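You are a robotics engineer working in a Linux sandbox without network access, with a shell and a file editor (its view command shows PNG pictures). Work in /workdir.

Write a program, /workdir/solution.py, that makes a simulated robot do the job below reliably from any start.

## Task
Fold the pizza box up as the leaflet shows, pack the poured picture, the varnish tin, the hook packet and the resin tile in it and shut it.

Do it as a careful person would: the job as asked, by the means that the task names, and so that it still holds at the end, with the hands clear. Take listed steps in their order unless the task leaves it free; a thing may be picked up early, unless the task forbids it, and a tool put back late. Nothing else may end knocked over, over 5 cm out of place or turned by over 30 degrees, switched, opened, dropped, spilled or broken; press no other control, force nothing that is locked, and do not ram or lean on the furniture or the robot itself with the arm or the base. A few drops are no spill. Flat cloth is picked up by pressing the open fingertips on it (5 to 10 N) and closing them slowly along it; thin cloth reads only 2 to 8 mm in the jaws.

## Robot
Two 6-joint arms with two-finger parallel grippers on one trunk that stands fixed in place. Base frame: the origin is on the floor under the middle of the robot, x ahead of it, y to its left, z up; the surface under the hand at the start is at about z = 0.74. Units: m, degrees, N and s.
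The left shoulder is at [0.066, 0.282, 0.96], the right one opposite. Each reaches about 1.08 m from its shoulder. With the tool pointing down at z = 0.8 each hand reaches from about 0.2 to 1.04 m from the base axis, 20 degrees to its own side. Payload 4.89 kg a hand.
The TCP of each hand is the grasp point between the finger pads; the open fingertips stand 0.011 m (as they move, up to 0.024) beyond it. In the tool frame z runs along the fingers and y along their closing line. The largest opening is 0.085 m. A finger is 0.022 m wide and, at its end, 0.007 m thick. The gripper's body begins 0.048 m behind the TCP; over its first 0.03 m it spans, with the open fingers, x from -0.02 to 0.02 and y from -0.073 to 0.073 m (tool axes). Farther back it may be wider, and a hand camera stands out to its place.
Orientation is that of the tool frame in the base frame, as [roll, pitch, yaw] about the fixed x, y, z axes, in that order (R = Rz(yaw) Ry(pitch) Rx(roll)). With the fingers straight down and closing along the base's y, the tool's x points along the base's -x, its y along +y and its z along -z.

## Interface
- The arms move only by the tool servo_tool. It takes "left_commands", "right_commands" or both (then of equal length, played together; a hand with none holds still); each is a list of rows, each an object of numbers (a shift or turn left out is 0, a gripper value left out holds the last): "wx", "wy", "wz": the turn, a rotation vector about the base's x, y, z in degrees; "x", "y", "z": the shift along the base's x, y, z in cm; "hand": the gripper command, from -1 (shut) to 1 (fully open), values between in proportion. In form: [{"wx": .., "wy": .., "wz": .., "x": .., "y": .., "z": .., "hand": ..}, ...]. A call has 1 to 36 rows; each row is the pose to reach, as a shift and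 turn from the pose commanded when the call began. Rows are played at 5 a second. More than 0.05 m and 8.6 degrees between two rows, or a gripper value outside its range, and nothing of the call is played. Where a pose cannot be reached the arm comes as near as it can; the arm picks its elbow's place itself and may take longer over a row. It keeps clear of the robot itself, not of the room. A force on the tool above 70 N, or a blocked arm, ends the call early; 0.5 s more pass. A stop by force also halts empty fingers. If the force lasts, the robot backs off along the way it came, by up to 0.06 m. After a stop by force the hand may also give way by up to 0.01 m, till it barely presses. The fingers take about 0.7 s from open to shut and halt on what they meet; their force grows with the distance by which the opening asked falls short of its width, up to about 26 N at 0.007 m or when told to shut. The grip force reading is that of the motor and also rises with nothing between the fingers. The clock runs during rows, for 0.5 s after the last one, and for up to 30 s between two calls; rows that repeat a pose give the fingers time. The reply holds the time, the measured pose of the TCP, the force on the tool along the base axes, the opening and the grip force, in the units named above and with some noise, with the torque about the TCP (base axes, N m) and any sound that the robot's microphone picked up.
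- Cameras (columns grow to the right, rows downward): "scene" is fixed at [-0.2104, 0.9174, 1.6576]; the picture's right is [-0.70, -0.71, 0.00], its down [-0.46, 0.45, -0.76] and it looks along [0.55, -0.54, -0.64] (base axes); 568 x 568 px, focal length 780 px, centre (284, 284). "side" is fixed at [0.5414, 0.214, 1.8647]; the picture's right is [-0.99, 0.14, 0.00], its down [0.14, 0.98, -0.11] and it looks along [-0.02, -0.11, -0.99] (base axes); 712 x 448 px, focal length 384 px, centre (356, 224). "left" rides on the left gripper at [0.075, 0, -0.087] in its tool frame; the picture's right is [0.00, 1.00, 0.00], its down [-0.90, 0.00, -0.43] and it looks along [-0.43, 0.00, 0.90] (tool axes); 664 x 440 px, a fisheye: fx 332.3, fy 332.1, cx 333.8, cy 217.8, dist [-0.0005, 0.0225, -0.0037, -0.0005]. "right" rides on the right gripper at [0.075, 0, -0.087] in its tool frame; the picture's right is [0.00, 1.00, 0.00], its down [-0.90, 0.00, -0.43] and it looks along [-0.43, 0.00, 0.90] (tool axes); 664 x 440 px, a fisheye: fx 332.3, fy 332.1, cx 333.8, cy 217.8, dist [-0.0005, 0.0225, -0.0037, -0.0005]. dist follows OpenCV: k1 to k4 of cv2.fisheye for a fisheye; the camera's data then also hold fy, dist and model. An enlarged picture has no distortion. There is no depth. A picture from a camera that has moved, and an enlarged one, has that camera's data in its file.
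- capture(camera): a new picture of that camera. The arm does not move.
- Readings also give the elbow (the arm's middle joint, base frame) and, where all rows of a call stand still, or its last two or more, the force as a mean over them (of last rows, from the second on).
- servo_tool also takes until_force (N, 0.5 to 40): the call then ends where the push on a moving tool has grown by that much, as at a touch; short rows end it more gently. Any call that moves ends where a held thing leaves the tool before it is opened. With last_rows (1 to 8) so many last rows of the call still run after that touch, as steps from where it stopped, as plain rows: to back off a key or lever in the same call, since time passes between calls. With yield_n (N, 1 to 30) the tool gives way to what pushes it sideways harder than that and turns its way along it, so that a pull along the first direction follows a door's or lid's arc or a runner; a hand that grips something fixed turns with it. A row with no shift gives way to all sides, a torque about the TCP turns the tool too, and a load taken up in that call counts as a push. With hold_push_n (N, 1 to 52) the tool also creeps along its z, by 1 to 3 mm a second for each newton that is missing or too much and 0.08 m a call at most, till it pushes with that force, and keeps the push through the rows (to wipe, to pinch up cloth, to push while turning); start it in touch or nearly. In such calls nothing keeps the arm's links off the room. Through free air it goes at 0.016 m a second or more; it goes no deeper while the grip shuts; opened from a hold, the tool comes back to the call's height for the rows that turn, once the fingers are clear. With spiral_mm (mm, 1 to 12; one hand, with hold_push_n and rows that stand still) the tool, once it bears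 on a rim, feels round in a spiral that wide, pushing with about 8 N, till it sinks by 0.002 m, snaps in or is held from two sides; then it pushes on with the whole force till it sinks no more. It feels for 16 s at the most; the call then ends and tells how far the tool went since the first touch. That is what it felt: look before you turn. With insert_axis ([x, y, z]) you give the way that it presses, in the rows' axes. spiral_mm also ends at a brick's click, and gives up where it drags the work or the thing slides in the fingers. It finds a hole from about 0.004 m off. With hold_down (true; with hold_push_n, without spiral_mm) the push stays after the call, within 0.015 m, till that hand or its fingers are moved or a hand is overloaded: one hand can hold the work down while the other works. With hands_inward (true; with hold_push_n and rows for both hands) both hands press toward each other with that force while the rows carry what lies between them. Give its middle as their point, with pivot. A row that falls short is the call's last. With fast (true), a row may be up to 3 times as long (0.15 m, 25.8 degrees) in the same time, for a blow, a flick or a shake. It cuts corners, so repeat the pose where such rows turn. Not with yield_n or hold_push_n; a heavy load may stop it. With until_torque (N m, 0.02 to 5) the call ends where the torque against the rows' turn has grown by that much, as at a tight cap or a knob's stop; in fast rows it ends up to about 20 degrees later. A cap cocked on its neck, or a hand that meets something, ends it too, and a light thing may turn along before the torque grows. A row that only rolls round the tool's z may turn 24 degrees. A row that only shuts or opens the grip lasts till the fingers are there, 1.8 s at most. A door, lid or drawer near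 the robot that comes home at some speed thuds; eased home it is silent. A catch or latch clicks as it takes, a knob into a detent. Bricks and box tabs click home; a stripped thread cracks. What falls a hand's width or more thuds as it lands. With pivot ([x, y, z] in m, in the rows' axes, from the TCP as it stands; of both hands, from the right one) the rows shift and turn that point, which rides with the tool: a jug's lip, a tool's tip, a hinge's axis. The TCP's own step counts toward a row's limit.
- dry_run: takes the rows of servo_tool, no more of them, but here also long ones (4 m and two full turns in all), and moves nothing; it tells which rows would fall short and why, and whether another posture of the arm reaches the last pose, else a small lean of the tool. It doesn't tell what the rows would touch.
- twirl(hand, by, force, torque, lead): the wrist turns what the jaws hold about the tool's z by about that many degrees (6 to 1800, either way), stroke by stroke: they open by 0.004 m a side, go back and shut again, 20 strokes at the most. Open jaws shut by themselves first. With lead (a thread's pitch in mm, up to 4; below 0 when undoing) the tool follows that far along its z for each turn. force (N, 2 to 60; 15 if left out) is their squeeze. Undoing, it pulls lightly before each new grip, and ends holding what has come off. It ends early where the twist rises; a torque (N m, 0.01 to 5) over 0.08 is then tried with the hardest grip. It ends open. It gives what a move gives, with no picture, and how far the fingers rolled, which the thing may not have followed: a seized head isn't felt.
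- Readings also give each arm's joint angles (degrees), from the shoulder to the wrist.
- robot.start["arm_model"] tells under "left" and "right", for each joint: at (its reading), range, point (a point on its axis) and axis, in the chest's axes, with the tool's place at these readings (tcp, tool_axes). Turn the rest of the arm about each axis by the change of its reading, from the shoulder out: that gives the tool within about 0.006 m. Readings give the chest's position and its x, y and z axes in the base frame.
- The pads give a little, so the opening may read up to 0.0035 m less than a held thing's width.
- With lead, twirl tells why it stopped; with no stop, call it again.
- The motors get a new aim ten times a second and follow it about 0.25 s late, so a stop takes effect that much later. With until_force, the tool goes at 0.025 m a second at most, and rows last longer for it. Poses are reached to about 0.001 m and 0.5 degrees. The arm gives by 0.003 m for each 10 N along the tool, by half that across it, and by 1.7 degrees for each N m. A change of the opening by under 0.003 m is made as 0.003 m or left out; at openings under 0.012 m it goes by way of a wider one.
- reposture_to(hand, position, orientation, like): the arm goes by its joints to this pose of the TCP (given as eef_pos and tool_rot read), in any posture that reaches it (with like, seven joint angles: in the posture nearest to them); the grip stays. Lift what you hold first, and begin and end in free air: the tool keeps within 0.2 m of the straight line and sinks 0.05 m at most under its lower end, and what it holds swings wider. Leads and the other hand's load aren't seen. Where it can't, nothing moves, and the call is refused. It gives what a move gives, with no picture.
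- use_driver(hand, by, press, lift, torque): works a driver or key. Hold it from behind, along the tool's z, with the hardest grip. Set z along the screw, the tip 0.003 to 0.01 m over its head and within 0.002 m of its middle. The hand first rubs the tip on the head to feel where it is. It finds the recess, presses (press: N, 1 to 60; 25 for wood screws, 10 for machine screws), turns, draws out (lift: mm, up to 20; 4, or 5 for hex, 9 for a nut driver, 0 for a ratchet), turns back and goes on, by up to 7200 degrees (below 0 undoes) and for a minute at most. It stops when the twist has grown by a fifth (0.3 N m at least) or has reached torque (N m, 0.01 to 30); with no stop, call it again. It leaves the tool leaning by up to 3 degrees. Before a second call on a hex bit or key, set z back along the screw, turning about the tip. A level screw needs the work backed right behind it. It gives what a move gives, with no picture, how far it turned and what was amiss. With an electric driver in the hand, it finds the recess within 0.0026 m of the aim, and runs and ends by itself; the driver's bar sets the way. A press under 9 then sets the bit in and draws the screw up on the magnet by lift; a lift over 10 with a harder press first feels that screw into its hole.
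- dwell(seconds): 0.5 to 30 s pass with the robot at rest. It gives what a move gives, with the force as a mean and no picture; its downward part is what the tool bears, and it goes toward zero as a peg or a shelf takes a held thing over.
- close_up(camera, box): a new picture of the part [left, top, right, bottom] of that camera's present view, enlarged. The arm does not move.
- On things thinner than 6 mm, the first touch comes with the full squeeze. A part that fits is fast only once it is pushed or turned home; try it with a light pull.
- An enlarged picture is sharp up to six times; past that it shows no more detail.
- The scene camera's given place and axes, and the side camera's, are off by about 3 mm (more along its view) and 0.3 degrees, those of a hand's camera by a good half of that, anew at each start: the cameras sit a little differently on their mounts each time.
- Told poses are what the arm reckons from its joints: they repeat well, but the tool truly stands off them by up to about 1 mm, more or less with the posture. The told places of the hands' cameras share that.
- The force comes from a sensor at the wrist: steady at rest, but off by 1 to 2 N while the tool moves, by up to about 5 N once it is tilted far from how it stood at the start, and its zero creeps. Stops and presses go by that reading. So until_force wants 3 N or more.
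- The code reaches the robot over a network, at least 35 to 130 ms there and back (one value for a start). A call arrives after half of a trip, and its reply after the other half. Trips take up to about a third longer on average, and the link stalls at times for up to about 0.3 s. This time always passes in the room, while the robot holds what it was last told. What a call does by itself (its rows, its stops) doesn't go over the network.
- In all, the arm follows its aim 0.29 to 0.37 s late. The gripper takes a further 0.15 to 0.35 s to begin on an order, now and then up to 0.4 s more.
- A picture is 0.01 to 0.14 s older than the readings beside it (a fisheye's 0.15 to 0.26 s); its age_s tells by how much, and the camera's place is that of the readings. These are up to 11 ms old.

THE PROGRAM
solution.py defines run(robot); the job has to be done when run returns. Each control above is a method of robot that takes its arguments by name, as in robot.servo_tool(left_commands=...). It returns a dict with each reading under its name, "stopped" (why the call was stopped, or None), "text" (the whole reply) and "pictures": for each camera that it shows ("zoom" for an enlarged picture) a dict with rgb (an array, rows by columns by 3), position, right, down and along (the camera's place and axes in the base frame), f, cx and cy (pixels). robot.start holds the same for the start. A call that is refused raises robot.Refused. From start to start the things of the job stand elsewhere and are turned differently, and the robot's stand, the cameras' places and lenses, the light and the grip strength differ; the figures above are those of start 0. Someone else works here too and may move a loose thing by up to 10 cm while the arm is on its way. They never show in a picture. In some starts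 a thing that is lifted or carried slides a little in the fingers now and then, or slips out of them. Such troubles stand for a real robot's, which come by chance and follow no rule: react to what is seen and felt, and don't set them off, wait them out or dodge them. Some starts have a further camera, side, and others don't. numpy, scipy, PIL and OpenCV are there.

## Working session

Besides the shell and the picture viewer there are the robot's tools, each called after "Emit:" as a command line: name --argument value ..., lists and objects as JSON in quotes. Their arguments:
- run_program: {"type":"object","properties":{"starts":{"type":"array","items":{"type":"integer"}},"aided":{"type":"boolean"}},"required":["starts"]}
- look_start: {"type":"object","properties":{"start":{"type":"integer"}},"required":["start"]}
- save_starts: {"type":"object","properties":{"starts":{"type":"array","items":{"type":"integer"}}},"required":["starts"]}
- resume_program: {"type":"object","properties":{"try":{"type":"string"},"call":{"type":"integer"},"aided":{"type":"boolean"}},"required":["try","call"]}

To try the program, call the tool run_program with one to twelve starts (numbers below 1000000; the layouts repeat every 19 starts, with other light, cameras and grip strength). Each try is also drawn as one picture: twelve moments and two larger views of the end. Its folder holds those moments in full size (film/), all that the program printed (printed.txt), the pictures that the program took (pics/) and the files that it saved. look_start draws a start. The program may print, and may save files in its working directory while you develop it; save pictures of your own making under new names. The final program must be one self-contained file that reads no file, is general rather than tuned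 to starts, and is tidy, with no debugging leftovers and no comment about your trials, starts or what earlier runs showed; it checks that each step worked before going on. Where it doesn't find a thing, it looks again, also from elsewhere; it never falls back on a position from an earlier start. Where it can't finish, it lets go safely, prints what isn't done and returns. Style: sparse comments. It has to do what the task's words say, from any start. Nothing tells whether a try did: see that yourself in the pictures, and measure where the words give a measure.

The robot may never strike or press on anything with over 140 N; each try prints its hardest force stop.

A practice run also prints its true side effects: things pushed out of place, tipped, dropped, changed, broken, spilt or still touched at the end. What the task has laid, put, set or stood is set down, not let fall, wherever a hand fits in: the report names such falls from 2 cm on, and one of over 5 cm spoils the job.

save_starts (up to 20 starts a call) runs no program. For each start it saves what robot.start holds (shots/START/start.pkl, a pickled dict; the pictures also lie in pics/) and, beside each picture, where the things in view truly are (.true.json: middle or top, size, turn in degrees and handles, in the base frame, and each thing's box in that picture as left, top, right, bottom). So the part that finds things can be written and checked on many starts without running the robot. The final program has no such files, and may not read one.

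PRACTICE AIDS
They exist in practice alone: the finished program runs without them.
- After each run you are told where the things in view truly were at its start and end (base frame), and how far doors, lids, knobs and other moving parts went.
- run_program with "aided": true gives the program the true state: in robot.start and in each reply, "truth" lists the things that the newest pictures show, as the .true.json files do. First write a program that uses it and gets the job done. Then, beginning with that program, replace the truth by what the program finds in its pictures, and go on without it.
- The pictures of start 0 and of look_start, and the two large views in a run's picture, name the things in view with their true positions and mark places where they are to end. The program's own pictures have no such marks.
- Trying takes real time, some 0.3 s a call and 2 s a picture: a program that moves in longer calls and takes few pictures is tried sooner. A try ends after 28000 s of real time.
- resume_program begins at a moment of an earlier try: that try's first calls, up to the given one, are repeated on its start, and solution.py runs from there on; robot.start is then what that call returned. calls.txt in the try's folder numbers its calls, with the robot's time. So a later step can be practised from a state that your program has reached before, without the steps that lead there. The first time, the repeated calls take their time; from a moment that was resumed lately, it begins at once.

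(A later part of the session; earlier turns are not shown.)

Emit:
run_program --starts '[8,21,23,32,34,30,25,28]' --aided true

```text
start 8: the program ran to its end; ended at 744 s after 394 calls; force stops 0; side effects: none; picture: runs/035_start8/film.png
truly, at the start (base frame, m): pizza box middle [0.783, 0.093, 0.741], turned -172.0 degrees; poured picture middle [0.701, 0.454, 0.748], turned -35.0 degrees; pizza box inside top [0.783, 0.091, 0.743], turned -172.0 degrees; varnish tin middle [0.603, 0.339, 0.749], turned 92.0 degrees; hook packet middle [0.873, -0.357, 0.749], turned -51.0 degrees; resin tile middle [0.666, -0.449, 0.748], turned -134.0 degrees; pizza box right front ear middle [0.65, 0.197, 0.741], turned to -0.0 degrees (shut 90.0, open 0.0); pizza box right lid wing middle [0.713, -0.16, 0.741], turned to 0.0 degrees (shut 90.0, open 0.0); pizza box right back ear middle [0.686, -0.043, 0.741], turned to 0.0 degrees (shut 90.0, open 0.0); pizza box inner wall middle [0.757, 0.266, 0.741], turned to 0.0 degrees (shut 90.0, open 0.0); pizza box wall top middle [0.761, 0.239, 0.741], turned to -0.0 degrees (shut 90.0, open 0.0); pizza box right side middle [0.668, 0.076, 0.741], turned to 0.0 degrees (shut 90.0, open 0.0); pizza box front wall middle [0.765, 0.212, 0.741], turned to -0.0 degrees (shut 90.0, open 0.0); pizza box lid middle [0.817, -0.141, 0.741], turned to 0.0 degrees (shut 90.0, open 0.0); pizza box back wall middle [0.8, -0.027, 0.741], turned to -0.0 degrees (shut 90.0, open 0.0); pizza box lid flap middle [0.834, -0.251, 0.741], turned to 0.0 degrees (shut 90.0, open 0.0)
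truly, at the end (base frame, m): pizza box inside top [0.622, 0.099, 0.743], turned 179.0 degrees; pizza box wall top middle [0.623, 0.194, 0.79], turned to 90.1 degrees (shut 90.0, open 0.0); pizza box lid middle [0.622, 0.093, 0.79], turned to 92.5 degrees (shut 90.0, open 0.0); pizza box lid flap middle [0.623, 0.186, 0.77], turned to 87.1 degrees (shut 90.0, open 0.0); pizza box inner wall middle [0.623, 0.19, 0.766], turned to 89.1 degrees (shut 90.0, open 0.0); pizza box front wall middle [0.623, 0.197, 0.766], turned to 89.4 degrees (shut 90.0, open 0.0); pizza box left lid wing middle [0.707, 0.096, 0.771], turned to 95.5 degrees (shut 90.0, open 0.0); pizza box right lid wing middle [0.536, 0.098, 0.771], turned to 93.9 degrees (shut 90.0, open 0.0); pizza box left side middle [0.713, 0.099, 0.766], turned to 90.1 degrees (shut 90.0, open 0.0); pizza box right side middle [0.531, 0.102, 0.766], turned to 90.1 degrees (shut 90.0, open 0.0); pizza box back wall middle [0.621, 0.003, 0.766], turned to 87.4 degrees (shut 90.0, open 0.0); box leaflet middle [1.042, 0.002, 0.873], turned -82.0 degrees
truly, parts that move: pizza box right front ear turns from 90 (shut) to 0 (open) degrees: -0 at the start, -78.9 to 144.8 on the way, 89.6 at the end; pizza box right lid wing turns from 90 (shut) to 0 (open) degrees: 0 at the start, 0 to 159.2 on the way, 93.9 at the end; pizza box right back ear turns from 90 (shut) to 0 (open) degrees: 0 at the start, -78.9 to 145.9 on the way, 89.4 at the end; pizza box inner wall turns from 90 (shut) to 0 (open) degrees: 0 at the start, -0.9 to 109.6 on the way, 89.1 at the end; pizza box wall top turns from 90 (shut) to 0 (open) degrees: -0 at the start, -1.2 to 98.2 on the way, 90.1 at the end; pizza box right side turns from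 90 (shut) to 0 (open) degrees: 0 at the start, 0 to 161.5 on the way, 90.1 at the end; pizza box front wall turns from 90 (shut) to 0 (open) degrees: -0 at the start, -0.1 to 90.6 on the way, 89.4 at the end; pizza box lid turns from 90 (shut) to 0 (open) degrees: 0 at the start, 0 to 92.5 on the way, 92.5 at the end

start 21: the program ran to its end; ended at 699 s after 395 calls; force stops 1, the hardest at 70 N; side effects: none; picture: runs/035_start21/film.png
truly, at the start (base frame, m): pizza box middle [0.754, 0.126, 0.741], turned -180.0 degrees; poured picture middle [0.709, 0.497, 0.748], turned 111.0 degrees; pizza box inside top [0.754, 0.124, 0.743], turned -180.0 degrees; varnish tin middle [0.681, 0.389, 0.749], turned 101.0 degrees; hook packet middle [0.781, -0.316, 0.749], turned 19.0 degrees; resin tile middle [0.954, -0.25, 0.748], turned 139.0 degrees; pizza box right lid wing middle [0.65, -0.115, 0.741], turned to 0.0 degrees (shut 90.0, open 0.0); pizza box right back ear middle [0.639, 0.004, 0.741], turned to 0.0 degrees (shut 90.0, open 0.0); pizza box lid middle [0.756, -0.111, 0.741], turned to 0.0 degrees (shut 90.0, open 0.0); pizza box right front ear middle [0.637, 0.247, 0.741], turned to -0.0 degrees (shut 90.0, open 0.0); pizza box inner wall middle [0.752, 0.301, 0.741], turned to 0.0 degrees (shut 90.0, open 0.0); pizza box lid flap middle [0.757, -0.222, 0.741], turned to 0.0 degrees (shut 90.0, open 0.0); pizza box back wall middle [0.755, 0.005, 0.741], turned to -0.0 degrees (shut 90.0, open 0.0); pizza box wall top middle [0.752, 0.274, 0.741], turned to -0.0 degrees (shut 90.0, open 0.0); pizza box front wall middle [0.753, 0.246, 0.741], turned to -0.0 degrees (shut 90.0, open 0.0); pizza box right side middle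 [0.638, 0.125, 0.741], turned to 0.0 degrees (shut 90.0, open 0.0)
truly, at the end (base frame, m): pizza box inside top [0.674, 0.12, 0.743], turned 180.0 degrees; pizza box wall top middle [0.674, 0.215, 0.789], turned to 93.2 degrees (shut 90.0, open 0.0); pizza box lid middle [0.674, 0.114, 0.789], turned to 92.7 degrees (shut 90.0, open 0.0); pizza box lid flap middle [0.674, 0.207, 0.77], turned to 86.9 degrees (shut 90.0, open 0.0); pizza box inner wall middle [0.674, 0.211, 0.766], turned to 86.0 degrees (shut 90.0, open 0.0); pizza box front wall middle [0.674, 0.218, 0.766], turned to 89.4 degrees (shut 90.0, open 0.0); pizza box left lid wing middle [0.759, 0.117, 0.771], turned to 96.0 degrees (shut 90.0, open 0.0); pizza box right lid wing middle [0.588, 0.118, 0.771], turned to 94.9 degrees (shut 90.0, open 0.0); pizza box right side middle [0.582, 0.122, 0.766], turned to 90.1 degrees (shut 90.0, open 0.0); pizza box left side middle [0.765, 0.121, 0.766], turned to 89.8 degrees (shut 90.0, open 0.0); pizza box back wall middle [0.674, 0.024, 0.766], turned to 87.4 degrees (shut 90.0, open 0.0)
truly, parts that move: pizza box right lid wing turns from 90 (shut) to 0 (open) degrees: 0 at the start, 0 to 160.8 on the way, 94.9 at the end; pizza box right back ear turns from 90 (shut) to 0 (open) degrees: 0 at the start, -78.9 to 146.2 on the way, 89.4 at the end; pizza box lid turns from 90 (shut) to 0 (open) degrees: 0 at the start, 0 to 92.7 on the way, 92.7 at the end; pizza box right front ear turns from 90 (shut) to 0 (open) degrees: -0 at the start, -78.9 to 144.9 on the way, 89.6 at the end; pizza box inner wall turns from 90 (shut) to 0 (open) degrees: 0 at the start, -1.1 to 100.4 on the way, 86 at the end; pizza box lid flap turns from 90 (shut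) to 0 (open) degrees: 0 at the start, 0 to 103.8 on the way, 86.9 at the end; pizza box back wall turns from 90 (shut) to 0 (open) degrees: -0 at the start, -0.1 to 90.5 on the way, 87.4 at the end; pizza box wall top turns from 90 (shut) to 0 (open) degrees: -0 at the start, -1.5 to 98.2 on the way, 93.2 at the end

start 23: the program ran to its end; ended at 739 s after 405 calls; force stops 2, the hardest at 70 N; side effects: none; picture: runs/035_start23/film.png
truly, at the start (base frame, m): pizza box middle [0.666, -0.006, 0.741], turned 17.0 degrees; poured picture middle [0.814, 0.379, 0.748], turned 52.0 degrees; pizza box inside top [0.665, -0.004, 0.743], turned 17.0 degrees; varnish tin middle [0.633, 0.422, 0.749], turned 141.0 degrees; hook packet middle [0.836, -0.385, 0.749], turned -179.0 degrees; resin tile middle [0.529, -0.441, 0.748], turned -131.0 degrees; pizza box lid flap middle [0.561, 0.325, 0.741], turned to 0.0 degrees (shut 90.0, open 0.0); pizza box lid middle [0.595, 0.219, 0.741], turned to 0.0 degrees (shut 90.0, open 0.0); pizza box right lid wing middle [0.695, 0.254, 0.741], turned to 0.0 degrees (shut 90.0, open 0.0); pizza box left lid wing middle [0.493, 0.191, 0.741], turned to 0.0 degrees (shut 90.0, open 0.0); pizza box back wall middle [0.629, 0.109, 0.741], turned to -0.0 degrees (shut 90.0, open 0.0); pizza box left front ear middle [0.592, -0.157, 0.741], turned to -0.0 degrees (shut 90.0, open 0.0); pizza box right back ear middle [0.74, 0.143, 0.741], turned to 0.0 degrees (shut 90.0, open 0.0); pizza box inner wall middle [0.718, -0.173, 0.741], turned to 0.0 degrees (shut 90.0, open 0.0); pizza box wall top middle [0.71, -0.147, 0.741], turned to -0.0 degrees (shut 90.0, open 0.0); pizza box front wall middle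 [0.702, -0.121, 0.741], turned to -0.0 degrees (shut 90.0, open 0.0)
truly, at the end (base frame, m): pizza box middle [0.501, 0.192, 0.741], turned 23.0 degrees; poured picture middle [0.487, 0.232, 0.751], turned 113.0 degrees; pizza box inside top [0.5, 0.194, 0.743], turned 23.0 degrees; varnish tin middle [0.471, 0.141, 0.752], turned 127.0 degrees; hook packet middle [0.54, 0.005, 0.749], turned 102.0 degrees; pizza box inner wall middle [0.553, 0.072, 0.81], turned to 17.0 degrees (shut 90.0, open 0.0); pizza box wall top middle [0.55, 0.077, 0.784], turned to 7.4 degrees (shut 90.0, open 0.0); pizza box front wall middle [0.545, 0.091, 0.761], turned to 55.6 degrees (shut 90.0, open 0.0); pizza box left side middle [0.395, 0.147, 0.746], turned to 10.3 degrees (shut 90.0, open 0.0); pizza box right side middle [0.607, 0.238, 0.742], turned to 0.2 degrees (shut 90.0, open 0.0); pizza box back wall middle [0.453, 0.303, 0.741], turned to 0.0 degrees (shut 90.0, open 0.0); pizza box left front ear middle [0.444, 0.034, 0.746], turned to -0.3 degrees (shut 90.0, open 0.0); pizza box right front ear middle [0.655, 0.126, 0.742], turned to 0.0 degrees (shut 90.0, open 0.0); pizza box left back ear middle [0.348, 0.257, 0.746], turned to -0.2 degrees (shut 90.0, open 0.0); pizza box right back ear middle [0.559, 0.348, 0.742], turned to 0.8 degrees (shut 90.0, open 0.0); pizza box lid flap middle [0.367, 0.503, 0.758], turned to 55.2 degrees (shut 90.0, open 0.0)
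truly, parts that move: pizza box lid flap turns from 90 (shut) to 0 (open) degrees: 0 at the start, 0 to 95.8 on the way, 55.2 at the end; pizza box lid turns from 90 (shut) to 0 (open) degrees: 0 at the start, -0.1 to 0.2 on the way, -0 at the end; pizza box right lid wing turns from 90 (shut) to 0 (open) degrees: 0 at the start, 0 to 161 on the way, 95.4 at the end; pizza box left lid wing turns from 90 (shut) to 0 (open) degrees: 0 at the start, 0 to 160.9 on the way, 95.4 at the end; pizza box back wall turns from 90 (shut) to 0 (open) degrees: -0 at the start, -0.1 to 8.9 on the way, 0 at the end; pizza box left front ear turns from 90 (shut) to 0 (open) degrees: -0 at the start, -0.3 to -0 on the way, -0.3 at the end; pizza box right back ear turns from 90 (shut) to 0 (open) degrees: 0 at the start, 0 to 8.3 on the way, 0.8 at the end; pizza box inner wall turns from 90 (shut) to 0 (open) degrees: 0 at the start, -6.7 to 32.8 on the way, 17 at the end

start 32: the program ran to its end; ended at 132 s after 146 calls; force stops 0; side effects: none; picture: runs/035_start32/film.png
truly, at the start (base frame, m): pizza box middle [0.809, 0.136, 0.741], turned 178.0 degrees; poured picture middle [0.971, 0.375, 0.748], turned -167.0 degrees; pizza box inside top [0.808, 0.135, 0.743], turned 178.0 degrees; varnish tin middle [0.608, 0.026, 0.749], turned 155.0 degrees; hook packet middle [0.601, -0.324, 0.749], turned -146.0 degrees; resin tile middle [0.833, -0.429, 0.748], turned -16.0 degrees; pizza box lid flap middle [0.796, -0.211, 0.741], turned to 0.0 degrees (shut 90.0, open 0.0); pizza box right lid wing middle [0.694, -0.099, 0.741], turned to 0.0 degrees (shut 90.0, open 0.0); pizza box lid middle [0.8, -0.1, 0.741], turned to 0.0 degrees (shut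 90.0, open 0.0); pizza box right side middle [0.693, 0.14, 0.741], turned to 0.0 degrees (shut 90.0, open 0.0); pizza box left lid wing middle [0.906, -0.107, 0.741], turned to 0.0 degrees (shut 90.0, open 0.0); pizza box right front ear middle [0.698, 0.263, 0.741], turned to -0.0 degrees (shut 90.0, open 0.0); pizza box right back ear middle [0.689, 0.02, 0.741], turned to 0.0 degrees (shut 90.0, open 0.0); pizza box back wall middle [0.804, 0.016, 0.741], turned to -0.0 degrees (shut 90.0, open 0.0); pizza box front wall middle [0.813, 0.257, 0.741], turned to -0.0 degrees (shut 90.0, open 0.0); pizza box wall top middle [0.814, 0.284, 0.741], turned to -0.0 degrees (shut 90.0, open 0.0)
truly, at the end (base frame, m): pizza box middle [0.809, 0.136, 0.741], turned 178.0 degrees; poured picture middle [0.928, 0.398, 0.748], turned -141.0 degrees; pizza box inside top [0.808, 0.135, 0.743], turned 178.0 degrees; varnish tin middle [0.645, -0.099, 0.749], turned 156.0 degrees; hook packet middle [0.601, -0.324, 0.749], turned -146.0 degrees; resin tile middle [0.833, -0.429, 0.748], turned -16.0 degrees; pizza box right lid wing middle [0.694, -0.099, 0.741], turned to 0.0 degrees (shut 90.0, open 0.0); pizza box right back ear middle [0.689, 0.02, 0.741], turned to 0.0 degrees (shut 90.0, open 0.0); pizza box lid middle [0.8, -0.1, 0.741], turned to 0.0 degrees (shut 90.0, open 0.0); pizza box lid flap middle [0.796, -0.211, 0.741], turned to 0.0 degrees (shut 90.0, open 0.0); pizza box back wall middle [0.804, 0.016, 0.741], turned to -0.0 degrees (shut 90.0, open 0.0); pizza box right side middle [0.693, 0.14, 0.741], turned to 0.0 degrees (shut 90.0, open 0.0); pizza box left lid wing middle [0.906, -0.107, 0.741], turned to 0.0 degrees (shut 90.0, open 0.0); pizza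 box left back ear middle [0.92, 0.012, 0.741], turned to 0.0 degrees (shut 90.0, open 0.0); pizza box left side middle [0.924, 0.132, 0.741], turned to 0.0 degrees (shut 90.0, open 0.0); pizza box right front ear middle [0.698, 0.263, 0.741], turned to -0.0 degrees (shut 90.0, open 0.0)
truly, parts that move: pizza box lid flap turns from 90 (shut) to 0 (open) degrees: 0 at the start, 0 to 0 on the way, 0 at the end; pizza box right lid wing turns from 90 (shut) to 0 (open) degrees: 0 at the start, 0 to 0 on the way, 0 at the end; pizza box lid turns from 90 (shut) to 0 (open) degrees: 0 at the start, 0 to 0 on the way, 0 at the end; pizza box right side turns from 90 (shut) to 0 (open) degrees: 0 at the start, 0 to 0 on the way, 0 at the end; pizza box left lid wing turns from 90 (shut) to 0 (open) degrees: 0 at the start, 0 to 0 on the way, 0 at the end; pizza box right front ear turns from 90 (shut) to 0 (open) degrees: -0 at the start, -0 to -0 on the way, -0 at the end; pizza box right back ear turns from 90 (shut) to 0 (open) degrees: 0 at the start, 0 to 0 on the way, 0 at the end; pizza box back wall turns from 90 (shut) to 0 (open) degrees: -0 at the start, -0 to -0 on the way, -0 at the end

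start 34: the program ran to its end; ended at 706 s after 410 calls; force stops 0; side effects: none; picture: runs/035_start34/film.png
truly, at the start (base frame, m): pizza box middle [0.589, 0.156, 0.741], turned 154.0 degrees; poured picture middle [0.781, 0.41, 0.748], turned 39.0 degrees; pizza box inside top [0.588, 0.154, 0.743], turned 154.0 degrees; varnish tin middle [0.528, 0.501, 0.749], turned 38.0 degrees; hook packet middle [0.665, -0.277, 0.749], turned -90.0 degrees; resin tile middle [0.857, -0.244, 0.748], turned -6.0 degrees; pizza box left lid wing middle [0.579, -0.106, 0.741], turned to 0.0 degrees (shut 90.0, open 0.0); pizza box lid middle [0.485, -0.057, 0.741], turned to 0.0 degrees (shut 90.0, open 0.0); pizza box left back ear middle [0.64, -0.003, 0.741], turned to 0.0 degrees (shut 90.0, open 0.0); pizza box back wall middle [0.536, 0.047, 0.741], turned to -0.0 degrees (shut 90.0, open 0.0); pizza box right front ear middle [0.539, 0.316, 0.741], turned to -0.0 degrees (shut 90.0, open 0.0); pizza box lid flap middle [0.437, -0.156, 0.741], turned to 0.0 degrees (shut 90.0, open 0.0); pizza box right lid wing middle [0.389, -0.013, 0.741], turned to 0.0 degrees (shut 90.0, open 0.0); pizza box right side middle [0.485, 0.206, 0.741], turned to 0.0 degrees (shut 90.0, open 0.0); pizza box front wall middle [0.642, 0.264, 0.741], turned to -0.0 degrees (shut 90.0, open 0.0); pizza box wall top middle [0.654, 0.289, 0.741], turned to -0.0 degrees (shut 90.0, open 0.0)
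truly, at the end (base frame, m): pizza box inside top [0.469, 0.15, 0.743], turned 179.0 degrees; pizza box wall top middle [0.47, 0.245, 0.789], turned to 91.1 degrees (shut 90.0, open 0.0); pizza box lid middle [0.469, 0.144, 0.789], turned to 92.7 degrees (shut 90.0, open 0.0); pizza box lid flap middle [0.47, 0.236, 0.769], turned to 86.8 degrees (shut 90.0, open 0.0); pizza box inner wall middle [0.47, 0.241, 0.766], turned to 88.1 degrees (shut 90.0, open 0.0); pizza box front wall middle [0.47, 0.248, 0.766], turned to 89.4 degrees (shut 90.0, open 0.0); pizza box left lid wing middle [0.554, 0.146, 0.77], turned to 94.9 degrees (shut 90.0, open 0.0); pizza box right lid wing middle [0.383, 0.148, 0.77], turned to 94.2 degrees (shut 90.0, open 0.0); pizza box left side middle [0.56, 0.15, 0.766], turned to 90.1 degrees (shut 90.0, open 0.0); pizza box right side middle [0.378, 0.152, 0.766], turned to 90.2 degrees (shut 90.0, open 0.0); pizza box back wall middle [0.468, 0.054, 0.766], turned to 87.4 degrees (shut 90.0, open 0.0); box leaflet middle [0.891, 0.089, 0.873], turned -83.0 degrees
truly, parts that move: pizza box left lid wing turns from 90 (shut) to 0 (open) degrees: 0 at the start, 0 to 161.2 on the way, 94.9 at the end; pizza box lid turns from 90 (shut) to 0 (open) degrees: 0 at the start, -0.4 to 92.7 on the way, 92.7 at the end; pizza box left back ear turns from 90 (shut) to 0 (open) degrees: 0 at the start, -78.9 to 145.7 on the way, 89.4 at the end; pizza box back wall turns from 90 (shut) to 0 (open) degrees: -0 at the start, -0.1 to 90.5 on the way, 87.4 at the end; pizza box right front ear turns from 90 (shut) to 0 (open) degrees: -0 at the start, -78.9 to 145 on the way, 89.6 at the end; pizza box lid flap turns from 90 (shut) to 0 (open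) degrees: 0 at the start, 0 to 98.4 on the way, 86.8 at the end; pizza box right lid wing turns from 90 (shut) to 0 (open) degrees: 0 at the start, 0 to 159.8 on the way, 94.2 at the end; pizza box right side turns from 90 (shut) to 0 (open) degrees: 0 at the start, 0 to 161.1 on the way, 90.2 at the end

start 30: the program ran to its end; ended at 729 s after 417 calls; force stops 0; side effects: none; picture: runs/035_start30/film.png
truly, at the start (base frame, m): pizza box middle [0.677, 0.055, 0.741], turned -160.0 degrees; poured picture middle [0.707, 0.425, 0.748], turned -95.0 degrees; pizza box inside top [0.677, 0.053, 0.743], turned -160.0 degrees; varnish tin middle [0.464, 0.164, 0.749], turned 124.0 degrees; hook packet middle [0.574, -0.323, 0.749], turned -3.0 degrees; resin tile middle [0.559, -0.437, 0.748], turned -168.0 degrees; pizza box inner wall middle [0.618, 0.22, 0.741], turned to 0.0 degrees (shut 90.0, open 0.0); pizza box wall top middle [0.627, 0.194, 0.741], turned to 0.0 degrees (shut 90.0, open 0.0); pizza box front wall middle [0.636, 0.169, 0.741], turned to -0.0 degrees (shut 90.0, open 0.0); pizza box right front ear middle [0.527, 0.131, 0.741], turned to 0.0 degrees (shut 90.0, open 0.0); pizza box right lid wing middle [0.658, -0.206, 0.741], turned to 0.0 degrees (shut 90.0, open 0.0); pizza box lid flap middle [0.794, -0.272, 0.741], turned to 0.0 degrees (shut 90.0, open 0.0); pizza box left front ear middle [0.744, 0.209, 0.741], turned to -0.0 degrees (shut 90.0, open 0.0); pizza box lid middle [0.757, -0.167, 0.741], turned to 0.0 degrees (shut 90.0, open 0.0); pizza box right side middle [0.568, 0.016, 0.741], turned to 0.0 degrees (shut 90.0, open 0.0); pizza box right back ear middle [0.609, -0.097, 0.741],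 turned to 0.0 degrees (shut 90.0, open 0.0)
truly, at the end (base frame, m): pizza box middle [0.52, 0.059, 0.741], turned 180.0 degrees; pizza box inside top [0.52, 0.057, 0.743], turned 180.0 degrees; pizza box wall top middle [0.521, 0.153, 0.789], turned to 91.8 degrees (shut 90.0, open 0.0); pizza box lid middle [0.52, 0.052, 0.789], turned to 92.7 degrees (shut 90.0, open 0.0); pizza box lid flap middle [0.521, 0.144, 0.77], turned to 86.9 degrees (shut 90.0, open 0.0); pizza box inner wall middle [0.521, 0.149, 0.766], turned to 87.4 degrees (shut 90.0, open 0.0); pizza box front wall middle [0.521, 0.156, 0.766], turned to 89.4 degrees (shut 90.0, open 0.0); pizza box right lid wing middle [0.435, 0.056, 0.771], turned to 94.4 degrees (shut 90.0, open 0.0); pizza box left lid wing middle [0.606, 0.055, 0.771], turned to 93.9 degrees (shut 90.0, open 0.0); pizza box right side middle [0.429, 0.06, 0.766], turned to 90.1 degrees (shut 90.0, open 0.0); pizza box left side middle [0.612, 0.059, 0.766], turned to 90.2 degrees (shut 90.0, open 0.0); pizza box back wall middle [0.52, -0.039, 0.766], turned to 87.4 degrees (shut 90.0, open 0.0)
truly, parts that move: pizza box inner wall turns from 90 (shut) to 0 (open) degrees: 0 at the start, -0.8 to 109.1 on the way, 87.4 at the end; pizza box wall top turns from 90 (shut) to 0 (open) degrees: 0 at the start, -1.1 to 98.2 on the way, 91.8 at the end; pizza box front wall turns from 90 (shut) to 0 (open) degrees: -0 at the start, -0.2 to 90.6 on the way, 89.4 at the end; pizza box right front ear turns from 90 (shut) to 0 (open) degrees: 0 at the start, -78.9 to 146.2 on the way, 89.6 at the end; pizza box right lid wing turns from 90 (shut) to 0 (open) degrees: 0 at the start, 0 to 160.5 on the way, 94.4 at the end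; pizza box lid flap turns from 90 (shut) to 0 (open) degrees: 0 at the start, 0 to 103.3 on the way, 86.9 at the end; pizza box left front ear turns from 90 (shut) to 0 (open) degrees: -0 at the start, -78.9 to 145.8 on the way, 89.6 at the end; pizza box lid turns from 90 (shut) to 0 (open) degrees: 0 at the start, 0 to 92.7 on the way, 92.7 at the end

start 25: the program ran to its end; ended at 739 s after 418 calls; force stops 0; side effects: none; picture: runs/035_start25/film.png
truly, at the start (base frame, m): pizza box middle [0.709, -0.025, 0.741], turned 160.0 degrees; poured picture middle [0.681, 0.353, 0.748], turned 142.0 degrees; pizza box inside top [0.708, -0.027, 0.743], turned 160.0 degrees; varnish tin middle [0.563, 0.153, 0.749], turned 24.0 degrees; hook packet middle [0.607, -0.462, 0.749], turned 178.0 degrees; resin tile middle [0.736, -0.397, 0.748], turned -114.0 degrees; pizza box right front ear middle [0.641, 0.129, 0.741], turned to -0.0 degrees (shut 90.0, open 0.0); pizza box lid flap middle [0.592, -0.352, 0.741], turned to 0.0 degrees (shut 90.0, open 0.0); pizza box right side middle [0.6, 0.014, 0.741], turned to 0.0 degrees (shut 90.0, open 0.0); pizza box inner wall middle [0.768, 0.14, 0.741], turned to 0.0 degrees (shut 90.0, open 0.0); pizza box wall top middle [0.759, 0.114, 0.741], turned to -0.0 degrees (shut 90.0, open 0.0); pizza box front wall middle [0.75, 0.089, 0.741], turned to -0.0 degrees (shut 90.0, open 0.0); pizza box right lid wing middle [0.529, -0.215, 0.741], turned to 0.0 degrees (shut 90.0, open 0.0); pizza box lid middle [0.629, -0.248, 0.741], turned to 0.0 degrees (shut 90.0, open 0.0); pizza box left lid wing middle [0.728, -0.286, 0.741], turned to 0.0 degrees (shut 90.0, open 0.0); pizza box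 right back ear middle [0.56, -0.099, 0.741], turned to 0.0 degrees (shut 90.0, open 0.0)
truly, at the end (base frame, m): pizza box inside top [0.572, -0.016, 0.743], turned 180.0 degrees; pizza box wall top middle [0.572, 0.079, 0.789], turned to 91.6 degrees (shut 90.0, open 0.0); pizza box lid middle [0.571, -0.022, 0.79], turned to 92.5 degrees (shut 90.0, open 0.0); pizza box lid flap middle [0.572, 0.07, 0.77], turned to 87.1 degrees (shut 90.0, open 0.0); pizza box inner wall middle [0.572, 0.075, 0.766], turned to 87.5 degrees (shut 90.0, open 0.0); pizza box front wall middle [0.572, 0.082, 0.766], turned to 89.4 degrees (shut 90.0, open 0.0); pizza box right lid wing middle [0.486, -0.018, 0.771], turned to 94.8 degrees (shut 90.0, open 0.0); pizza box left lid wing middle [0.657, -0.019, 0.771], turned to 93.8 degrees (shut 90.0, open 0.0); pizza box right side middle [0.48, -0.014, 0.766], turned to 90.0 degrees (shut 90.0, open 0.0); pizza box left side middle [0.663, -0.015, 0.766], turned to 90.0 degrees (shut 90.0, open 0.0); pizza box back wall middle [0.571, -0.112, 0.766], turned to 87.4 degrees (shut 90.0, open 0.0); box leaflet middle [0.984, -0.023, 0.873], turned -94.0 degrees
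truly, parts that move: pizza box right front ear turns from 90 (shut) to 0 (open) degrees: -0 at the start, -78.9 to 145.4 on the way, 89.6 at the end; pizza box lid flap turns from 90 (shut) to 0 (open) degrees: 0 at the start, 0 to 98.4 on the way, 87.1 at the end; pizza box right side turns from 90 (shut) to 0 (open) degrees: 0 at the start, 0 to 161.5 on the way, 90 at the end; pizza box inner wall turns from 90 (shut) to 0 (open) degrees: 0 at the start, -0.8 to 108.6 on the way, 87.5 at the end; pizza box wall top turns from 90 (shut) to 0 (open) degrees: -0 at the start, -0.7 to 97 on the way, 91.6 at the end; pizza box front wall turns from 90 (shut) to 0 (open) degrees: -0 at the start, -0.6 to 90.5 on the way, 89.4 at the end; pizza box right lid wing turns from 90 (shut) to 0 (open) degrees: 0 at the start, 0 to 160.9 on the way, 94.8 at the end; pizza box lid turns from 90 (shut) to 0 (open) degrees: 0 at the start, 0 to 92.5 on the way, 92.5 at the end

start 28: the program ran to its end; ended at 764 s after 436 calls; force stops 0; side effects: home canvas on the floor; home varnish on the floor; home hooks on the floor; picture: runs/035_start28/film.png
truly, at the start (base frame, m): pizza box middle [0.565, -0.01, 0.741], turned 176.0 degrees; poured picture middle [0.769, 0.338, 0.748], turned 117.0 degrees; pizza box inside top [0.565, -0.012, 0.743], turned 176.0 degrees; varnish tin middle [0.494, 0.254, 0.749], turned 10.0 degrees; hook packet middle [0.838, -0.315, 0.749], turned 7.0 degrees; resin tile middle [0.507, -0.444, 0.748], turned -145.0 degrees; pizza box left lid wing middle [0.655, -0.256, 0.741], turned to 0.0 degrees (shut 90.0, open 0.0); pizza box lid middle [0.55, -0.246, 0.741], turned to 0.0 degrees (shut 90.0, open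 0.0); pizza box lid flap middle [0.543, -0.357, 0.741], turned to 0.0 degrees (shut 90.0, open 0.0); pizza box left back ear middle [0.673, -0.138, 0.741], turned to 0.0 degrees (shut 90.0, open 0.0); pizza box back wall middle [0.558, -0.131, 0.741], turned to -0.0 degrees (shut 90.0, open 0.0); pizza box right lid wing middle [0.444, -0.242, 0.741], turned to 0.0 degrees (shut 90.0, open 0.0); pizza box inner wall middle [0.577, 0.164, 0.741], turned to 0.0 degrees (shut 90.0, open 0.0); pizza box wall top middle [0.575, 0.138, 0.741], turned to -0.0 degrees (shut 90.0, open 0.0); pizza box front wall middle [0.573, 0.11, 0.741], turned to -0.0 degrees (shut 90.0, open 0.0); pizza box right front ear middle [0.458, 0.119, 0.741], turned to -0.0 degrees (shut 90.0, open 0.0)
truly, at the end (base frame, m): pizza box middle [0.308, 0.201, 0.072], turned -104.0 degrees; pizza box inside top [0.306, 0.202, 0.071], turned -104.0 degrees; varnish tin middle [0.247, 0.11, 0.009], turned 12.0 degrees; resin tile middle [0.572, 0.017, 0.748], turned -1.0 degrees; box leaflet middle [0.901, -0.029, 0.873], turned -84.0 degrees
truly, parts that move: pizza box left lid wing turns from 90 (shut) to 0 (open) degrees: 0 at the start, 0 to 162.7 on the way, 96.4 at the end; pizza box lid turns from 90 (shut) to 0 (open) degrees: 0 at the start, -0.3 to 16.9 on the way, 4.3 at the end; pizza box lid flap turns from 90 (shut) to 0 (open) degrees: 0 at the start, 0 to 96.8 on the way, 56 at the end; pizza box left back ear turns from 90 (shut) to 0 (open) degrees: 0 at the start, -78.9 to 144.9 on the way, 85.3 at the end; pizza box back wall turns from 90 (shut) to 0 (open) degrees: -0 at the start, -0.1 to 36.8 on the way, 31.1 at the end; pizza box right lid wing turns from 90 (shut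) to 0 (open) degrees: 0 at the start, 0 to 161.4 on the way, 95.6 at the end; pizza box inner wall turns from 90 (shut) to 0 (open) degrees: 0 at the start, -0.9 to 99.9 on the way, 85 at the end; pizza box wall top turns from 90 (shut) to 0 (open) degrees: -0 at the start, -1.3 to 98.3 on the way, 94.1 at the end
```

```bash
cd /workdir; for d in runs/035*; do echo "## $d"; grep -E "ASTRAY|lost|Traceback|Failed|limit|blocked|short|seated|home|down 176" $d/log.txt | cut -c1-190; grep held $d/log.txt | tr -d '\n'; echo; tail -1 $d/log.txt; done
```

```text
## runs/035_start21
331 seated F[-1 -89 74]f[-4 1 21]w0 L[-2 55 25]f[0 -1 2]w40 fw=89 iw=86 lfe=90 ls=90 rfe=90 rs=90 wt=93 box[0 0]y0 
481 ASTRAY [-0 -36 -1] F[1 -107 73]f[1 0 10]w0 lf=56 box[1 8]y1t14 
673 down 176 F[-1 -103 75]f[0 -4 1]w0 L[0 60 60]f[-2 4 8]w86 bw=88 lbe=90 lid=84 lf=104 rbe=90 box[-0 -1]y0 
681 home F[-0 -75 76]f[0 -0 2]w0 L[0 59 57]f[-1 -1 2]w85 bw=87 lbe=89 lid=93 lf=87 rbe=89 box[-0 -1]y0 
  held tin ('[1 0 15]', 0) w45  held picture ('[0 -0 16]', 0) w50  held tin ('[-0 0 16]', 0) w45  held hooks ('[-0 -0 13]', 0) w58  held tile ('[1 -1 18]', 1) w42
699 seen  llw=96 lid=93 lf=87 rlw=95 box[-0 -1]y0 
## runs/035_start23
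66 under F[-114 -52 27]f[-2 -1 -2]w40 L[3 66 26]f[1 1 4]w39 bw=1 ls=10 rbe=1 box[8 1]y1t1 ['stopped in row 15 (left hand): the force on the tool passed its limit at 70 N (the readings are fr
87 ASTRAY [-0 -0 2] F[127 -50 34]f[0 0 1]w40 L[-31 57 25]f[1 1 4]w39 ls=10 rbe=1 box[-1 0]y0 
366 seated F[-0 -88 82]f[-6 2 21]w3 L[0 55 23]f[-1 2 35]w42 fw=100 iw=-7 ls=10 wt=-4 box[0 0]y0 
370 seen L[-2 57 24]f[-1 1 4]w48 fw=82 iw=1 ls=10 wt=3 box[-1 1]y0 ['stopped in row 5 (left hand): the force on the tool passed its limit at 70 N (the readings are from after the stop); the'
687 ASTRAY [1 -1 6] F[1 -105 93]f[-3 -4 15]w0 lf=54 box[2 4]y0 
712 down 176 F[-1 -100 71]f[-2 1 1]w0 L[-1 61 58]f[0 0 1]w85 rbe=1 box[-1 -32]y0 
720 home F[-1 -73 70]f[-2 -0 0]w0 L[-1 61 58]f[0 0 1]w85 rbe=1 box[-1 -32]y0 
737 ASTRAY [-2 2 -5]  rbe=1 box[-1 -32]y0 
  held tin ('[1 1 15]', 0) w45  held picture ('[-1 1 17]', 0) w50  held tin ('[-2 1 16]', 0) w45  held hooks ('[0 -0 14]', 0) w57  held tile ('[0 0 17]', 0) w42
739 seen  rbe=1 box[-1 -32]y0 
## runs/035_start25
360 seated F[-0 -89 74]f[-5 -0 20]w0 L[-0 55 24]f[-1 1 34]w42 fw=90 iw=88 lfe=90 ls=90 rfe=90 rs=90 wt=92 box[0 0]y0 ['heard: click, click']
712 down 176 F[0 -104 76]f[-1 -4 0]w0 L[0 61 59]f[-1 4 7]w86 bw=87 lbe=89 lid=85 lf=98 rbe=89 box[1 -1]y0 
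721 home F[-0 -75 77]f[-1 -0 1]w0 L[0 61 57]f[0 1 1]w85 bw=87 lbe=89 lid=92 lf=87 rbe=89 box[1 -1]y0 
  held tin ('[0 0 16]', 0) w46  held tile ('[-1 1 17]', 0) w42  held picture ('[-1 -0 16]', 0) w50  held tin ('[0 -0 16]', 0) w46  held hooks ('[0 0 13]', 0) w58  held tile ('[-0 1 17]', 0) w42
738 seen  llw=94 lid=92 lf=87 rlw=95 box[1 -1]y0 
## runs/035_start28
365 seated F[0 -88 75]f[-4 -0 19]w0 L[-1 55 24]f[-1 1 33]w42 fw=90 iw=85 lfe=90 ls=90 rfe=90 rs=90 wt=94 box[0 0]y0 
663 lost L[180 36 92]f[1 1 0]w34 bw=31 lid=4 box[0 0]y0 ['stopped in row 16 (right hand): the held thing left the tool; the commanded pose is now the measured one']
707 ASTRAY [-6 -4 -1]   box[0 0]y0t165 ['right hand out of reach, approached as far as the arm can: row 14 (row 14: joint 3 at its end (1 is at the shoulder); sh']
714 ASTRAY [48 -11 59]   box[0 0]y0t165 ["left hand out of reach, approached as far as the arm can: row 5 (row 5: the arm would meet the robot's body; short by 0."]
716 brace   box[0 0]y0t165 ["left hand out of reach, approached as far as the arm can: row 2 (row 2: the arm would meet the robot's body; short by 0."]
718 ASTRAY [44 33 215]   box[0 0]y0t165 ['right hand out of reach, approached as far as the arm can: row 2 (row 2: joint 3 at its end (1 is at the shoulder); shor']
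737 down 176   box[-0 -1]y0t165 ['right hand out of reach, approached as far as the arm can: row 2 (row 2: the arm would meet the other arm; short by 0.00']
742 home   box[-0 -1]y0t165 ["left hand out of reach, approached as far as the arm can: row 15 (row 15: the arm would meet the robot's body; short by "]
758 ASTRAY [29 29 200]   box[-0 -1]y0t165 ['right hand out of reach, approached as far as the arm can: row 12 (row 12: joint 3 at its end (1 is at the shoulder); sh']
762 ASTRAY [27 -6 64]   box[-1 -2]y0t165 
  held tin ('[-0 0 15]', 0) w45  held tile ('[-0 0 17]', 0) w42  held picture ('[-0 0 15]', 1) w50  held tin ('[0 0 16]', 0) w45  held hooks ('[1 0 14]', 0) w58663 lost L[180 36 92]f[1 1 0]w34 bw=31 lid=4 box[0 0]y0 ['stopped in row 16 (right hand): the held thing left the tool; the commanded pose is now the measured one']  held tile ('[-0 1 17]', 0) w42
764 seen   box[-1 -2]y0t165 
## runs/035_start30
361 seated F[-0 -90 75]f[-4 2 19]w0 L[-1 55 24]f[-1 -0 34]w42 fw=89 iw=88 lfe=90 ls=90 rfe=90 rs=90 wt=92 box[0 0]y0 ['heard: click, click']
704 down 176 F[-1 -103 76]f[-1 -4 1]w0 L[1 61 59]f[-1 2 9]w86 bw=87 lbe=89 lid=85 lf=103 rbe=89 box[1 -2]y0 
711 home F[-1 -75 77]f[-1 -0 -0]w0 L[-0 61 55]f[-1 -0 1]w85 bw=87 lbe=89 lid=93 lf=87 rbe=89 box[1 -2]y0 
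  held tin ('[0 0 16]', 0) w46  held hooks ('[1 -1 14]', 0) w59  held picture ('[-0 -1 16]', 0) w50  held tin ('[0 0 16]', 0) w46  held hooks ('[-0 -0 15]', 0) w59  held tile ('[-0 -0 17]', 0) w42
729 seen  llw=94 lid=93 lf=87 rlw=94 box[1 -2]y0 
## runs/035_start32
25 lost F[82 -280 56]f[-0 -0 0]w42  box[0 0]y0 ['stopped in row 7 (left hand): the held thing left the tool; the commanded pose is now the measured one']
52 ASTRAY [-85 220 -64] F[-155 241 57]f[0 0 -0]w54  box[0 0]y0 ['left hand out of reach, approached as far as the arm can: row 1 (row 1: the arm would meet the other arm; short by 0.025']
55 ASTRAY [140 -4 30] F[-155 241 57]f[0 0 -0]w85  box[0 0]y0 ['right hand out of reach, approached as far as the arm can: row 2 (row 2: the arm would meet the other arm; short by 0.03']
57 ASTRAY [140 -4 100] F[-155 241 57]f[-0 0 -0]w85  box[0 0]y0 ['right hand out of reach, approached as far as the arm can: row 2 (row 2: the arm would meet the other arm; short by 0.01']
69 ASTRAY [140 -4 126] F[-155 241 57]f[-0 0 0]w85  box[0 0]y0 
71 ASTRAY [136 -5 192] F[-155 241 57]f[0 0 -0]w85  box[0 0]y0 ['right hand out of reach, approached as far as the arm can: row 2 (row 2: the arm would meet the other arm; short by 0.01']
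83 ASTRAY [136 -4 218] F[-155 241 57]f[0 -0 0]w85  box[0 0]y0 
86 ASTRAY [97 -3 225] F[-155 242 57]f[-0 0 0]w85  box[0 0]y0 ['right hand out of reach, approached as far as the arm can: row 2 (row 2: the arm would meet the other arm; short by 0.01']
97 ASTRAY [96 -3 251] F[-155 241 57]f[-0 -0 -0]w85  box[0 0]y0 
100 ASTRAY [62 -2 228] F[-155 241 57]f[0 0 -0]w85  box[0 0]y0 ['right hand out of reach, approached as far as the arm can: row 2 (row 2: the arm would meet the other arm; short by 0.00']
111 ASTRAY [62 -3 254] F[-155 241 57]f[0 -0 -0]w85  box[0 0]y0 
114 ASTRAY [46 -2 260] F[-155 242 57]f[0 0 -0]w85  box[0 0]y0 ['right hand out of reach, approached as far as the arm can: row 2 (row 2: the arm would meet the other arm; short by 0.01']
126 ASTRAY [47 2 207] F[-155 242 57]f[-1 -0 -0]w85  box[0 0]y0 
128 ASTRAY [42 1 259] F[-155 242 57]f[-0 -1 -0]w85  box[0 0]y0 ['right hand out of reach, approached as far as the arm can: row 2 (row 2: the arm would meet the other arm; short by 0.01']
Traceback (most recent call last):
<run_path>.Failed: could not make room for the box
25 lost F[82 -280 56]f[-0 -0 0]w42  box[0 0]y0 ['stopped in row 7 (left hand): the held thing left the tool; the commanded pose is now the measured one']  held tin ('[-0 1 16]', 0) w46

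## runs/035_start34
323 seated F[-1 -90 75]f[-7 1 19]w0 L[1 55 24]f[-1 0 34]w42 fw=90 iw=88 lfe=90 ls=90 rfe=90 rs=90 wt=91 box[0 0]y0 
567 lost L[179 0 90]f[-1 1 0]w52 bw=30 box[0 0]y0 ['stopped in row 18 (right hand): the held thing left the tool; the commanded pose is now the measured one']
682 down 176 F[-1 -104 76]f[0 -5 2]w0 L[1 61 60]f[-1 4 8]w86 bw=87 lbe=89 lid=85 lf=97 rbe=89 box[-0 -1]y0 
689 home F[-0 -76 76]f[0 0 2]w0 L[0 60 57]f[-0 -1 1]w85 bw=87 lbe=89 lid=93 lf=87 rbe=89 box[-0 -1]y0 
  held hooks ('[0 -0 13]', 0) w59  held picture ('[-1 0 16]', 0) w50  held tin ('[-0 0 16]', 0) w45567 lost L[179 0 90]f[-1 1 0]w52 bw=30 box[0 0]y0 ['stopped in row 18 (right hand): the held thing left the tool; the commanded pose is now the measured one']  held hooks ('[-0 0 13]', 0) w59  held tile ('[1 0 17]', 0) w42
706 seen  llw=95 lid=93 lf=87 rlw=94 box[-0 -1]y0 
## runs/035_start8
351 seated F[0 -89 74]f[-6 2 20]w0 L[-1 55 25]f[-1 0 34]w42 fw=89 iw=89 lfe=90 ls=90 rfe=90 rs=90 wt=90 box[0 0]y0 ['heard: click, click']
717 down 176 F[-0 -103 75]f[-1 -3 0]w0 L[0 61 60]f[1 3 8]w86 bw=87 lbe=89 lid=85 lf=100 rbe=89 box[-0 -1]y0 
726 home F[0 -75 77]f[0 1 1]w0 L[-0 60 57]f[2 -1 1]w85 bw=87 lbe=89 lid=92 lf=87 rbe=89 box[-0 -1]y0 
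  held tin ('[-0 0 16]', 0) w46  held picture ('[1 -0 16]', 0) w50  held tin ('[-1 0 16]', 1) w46  held hooks ('[3 0 13]', 0) w59  held tile ('[0 1 17]', 0) w42
744 seen  llw=96 lid=92 lf=87 rlw=94 box[-0 -1]y0 
```

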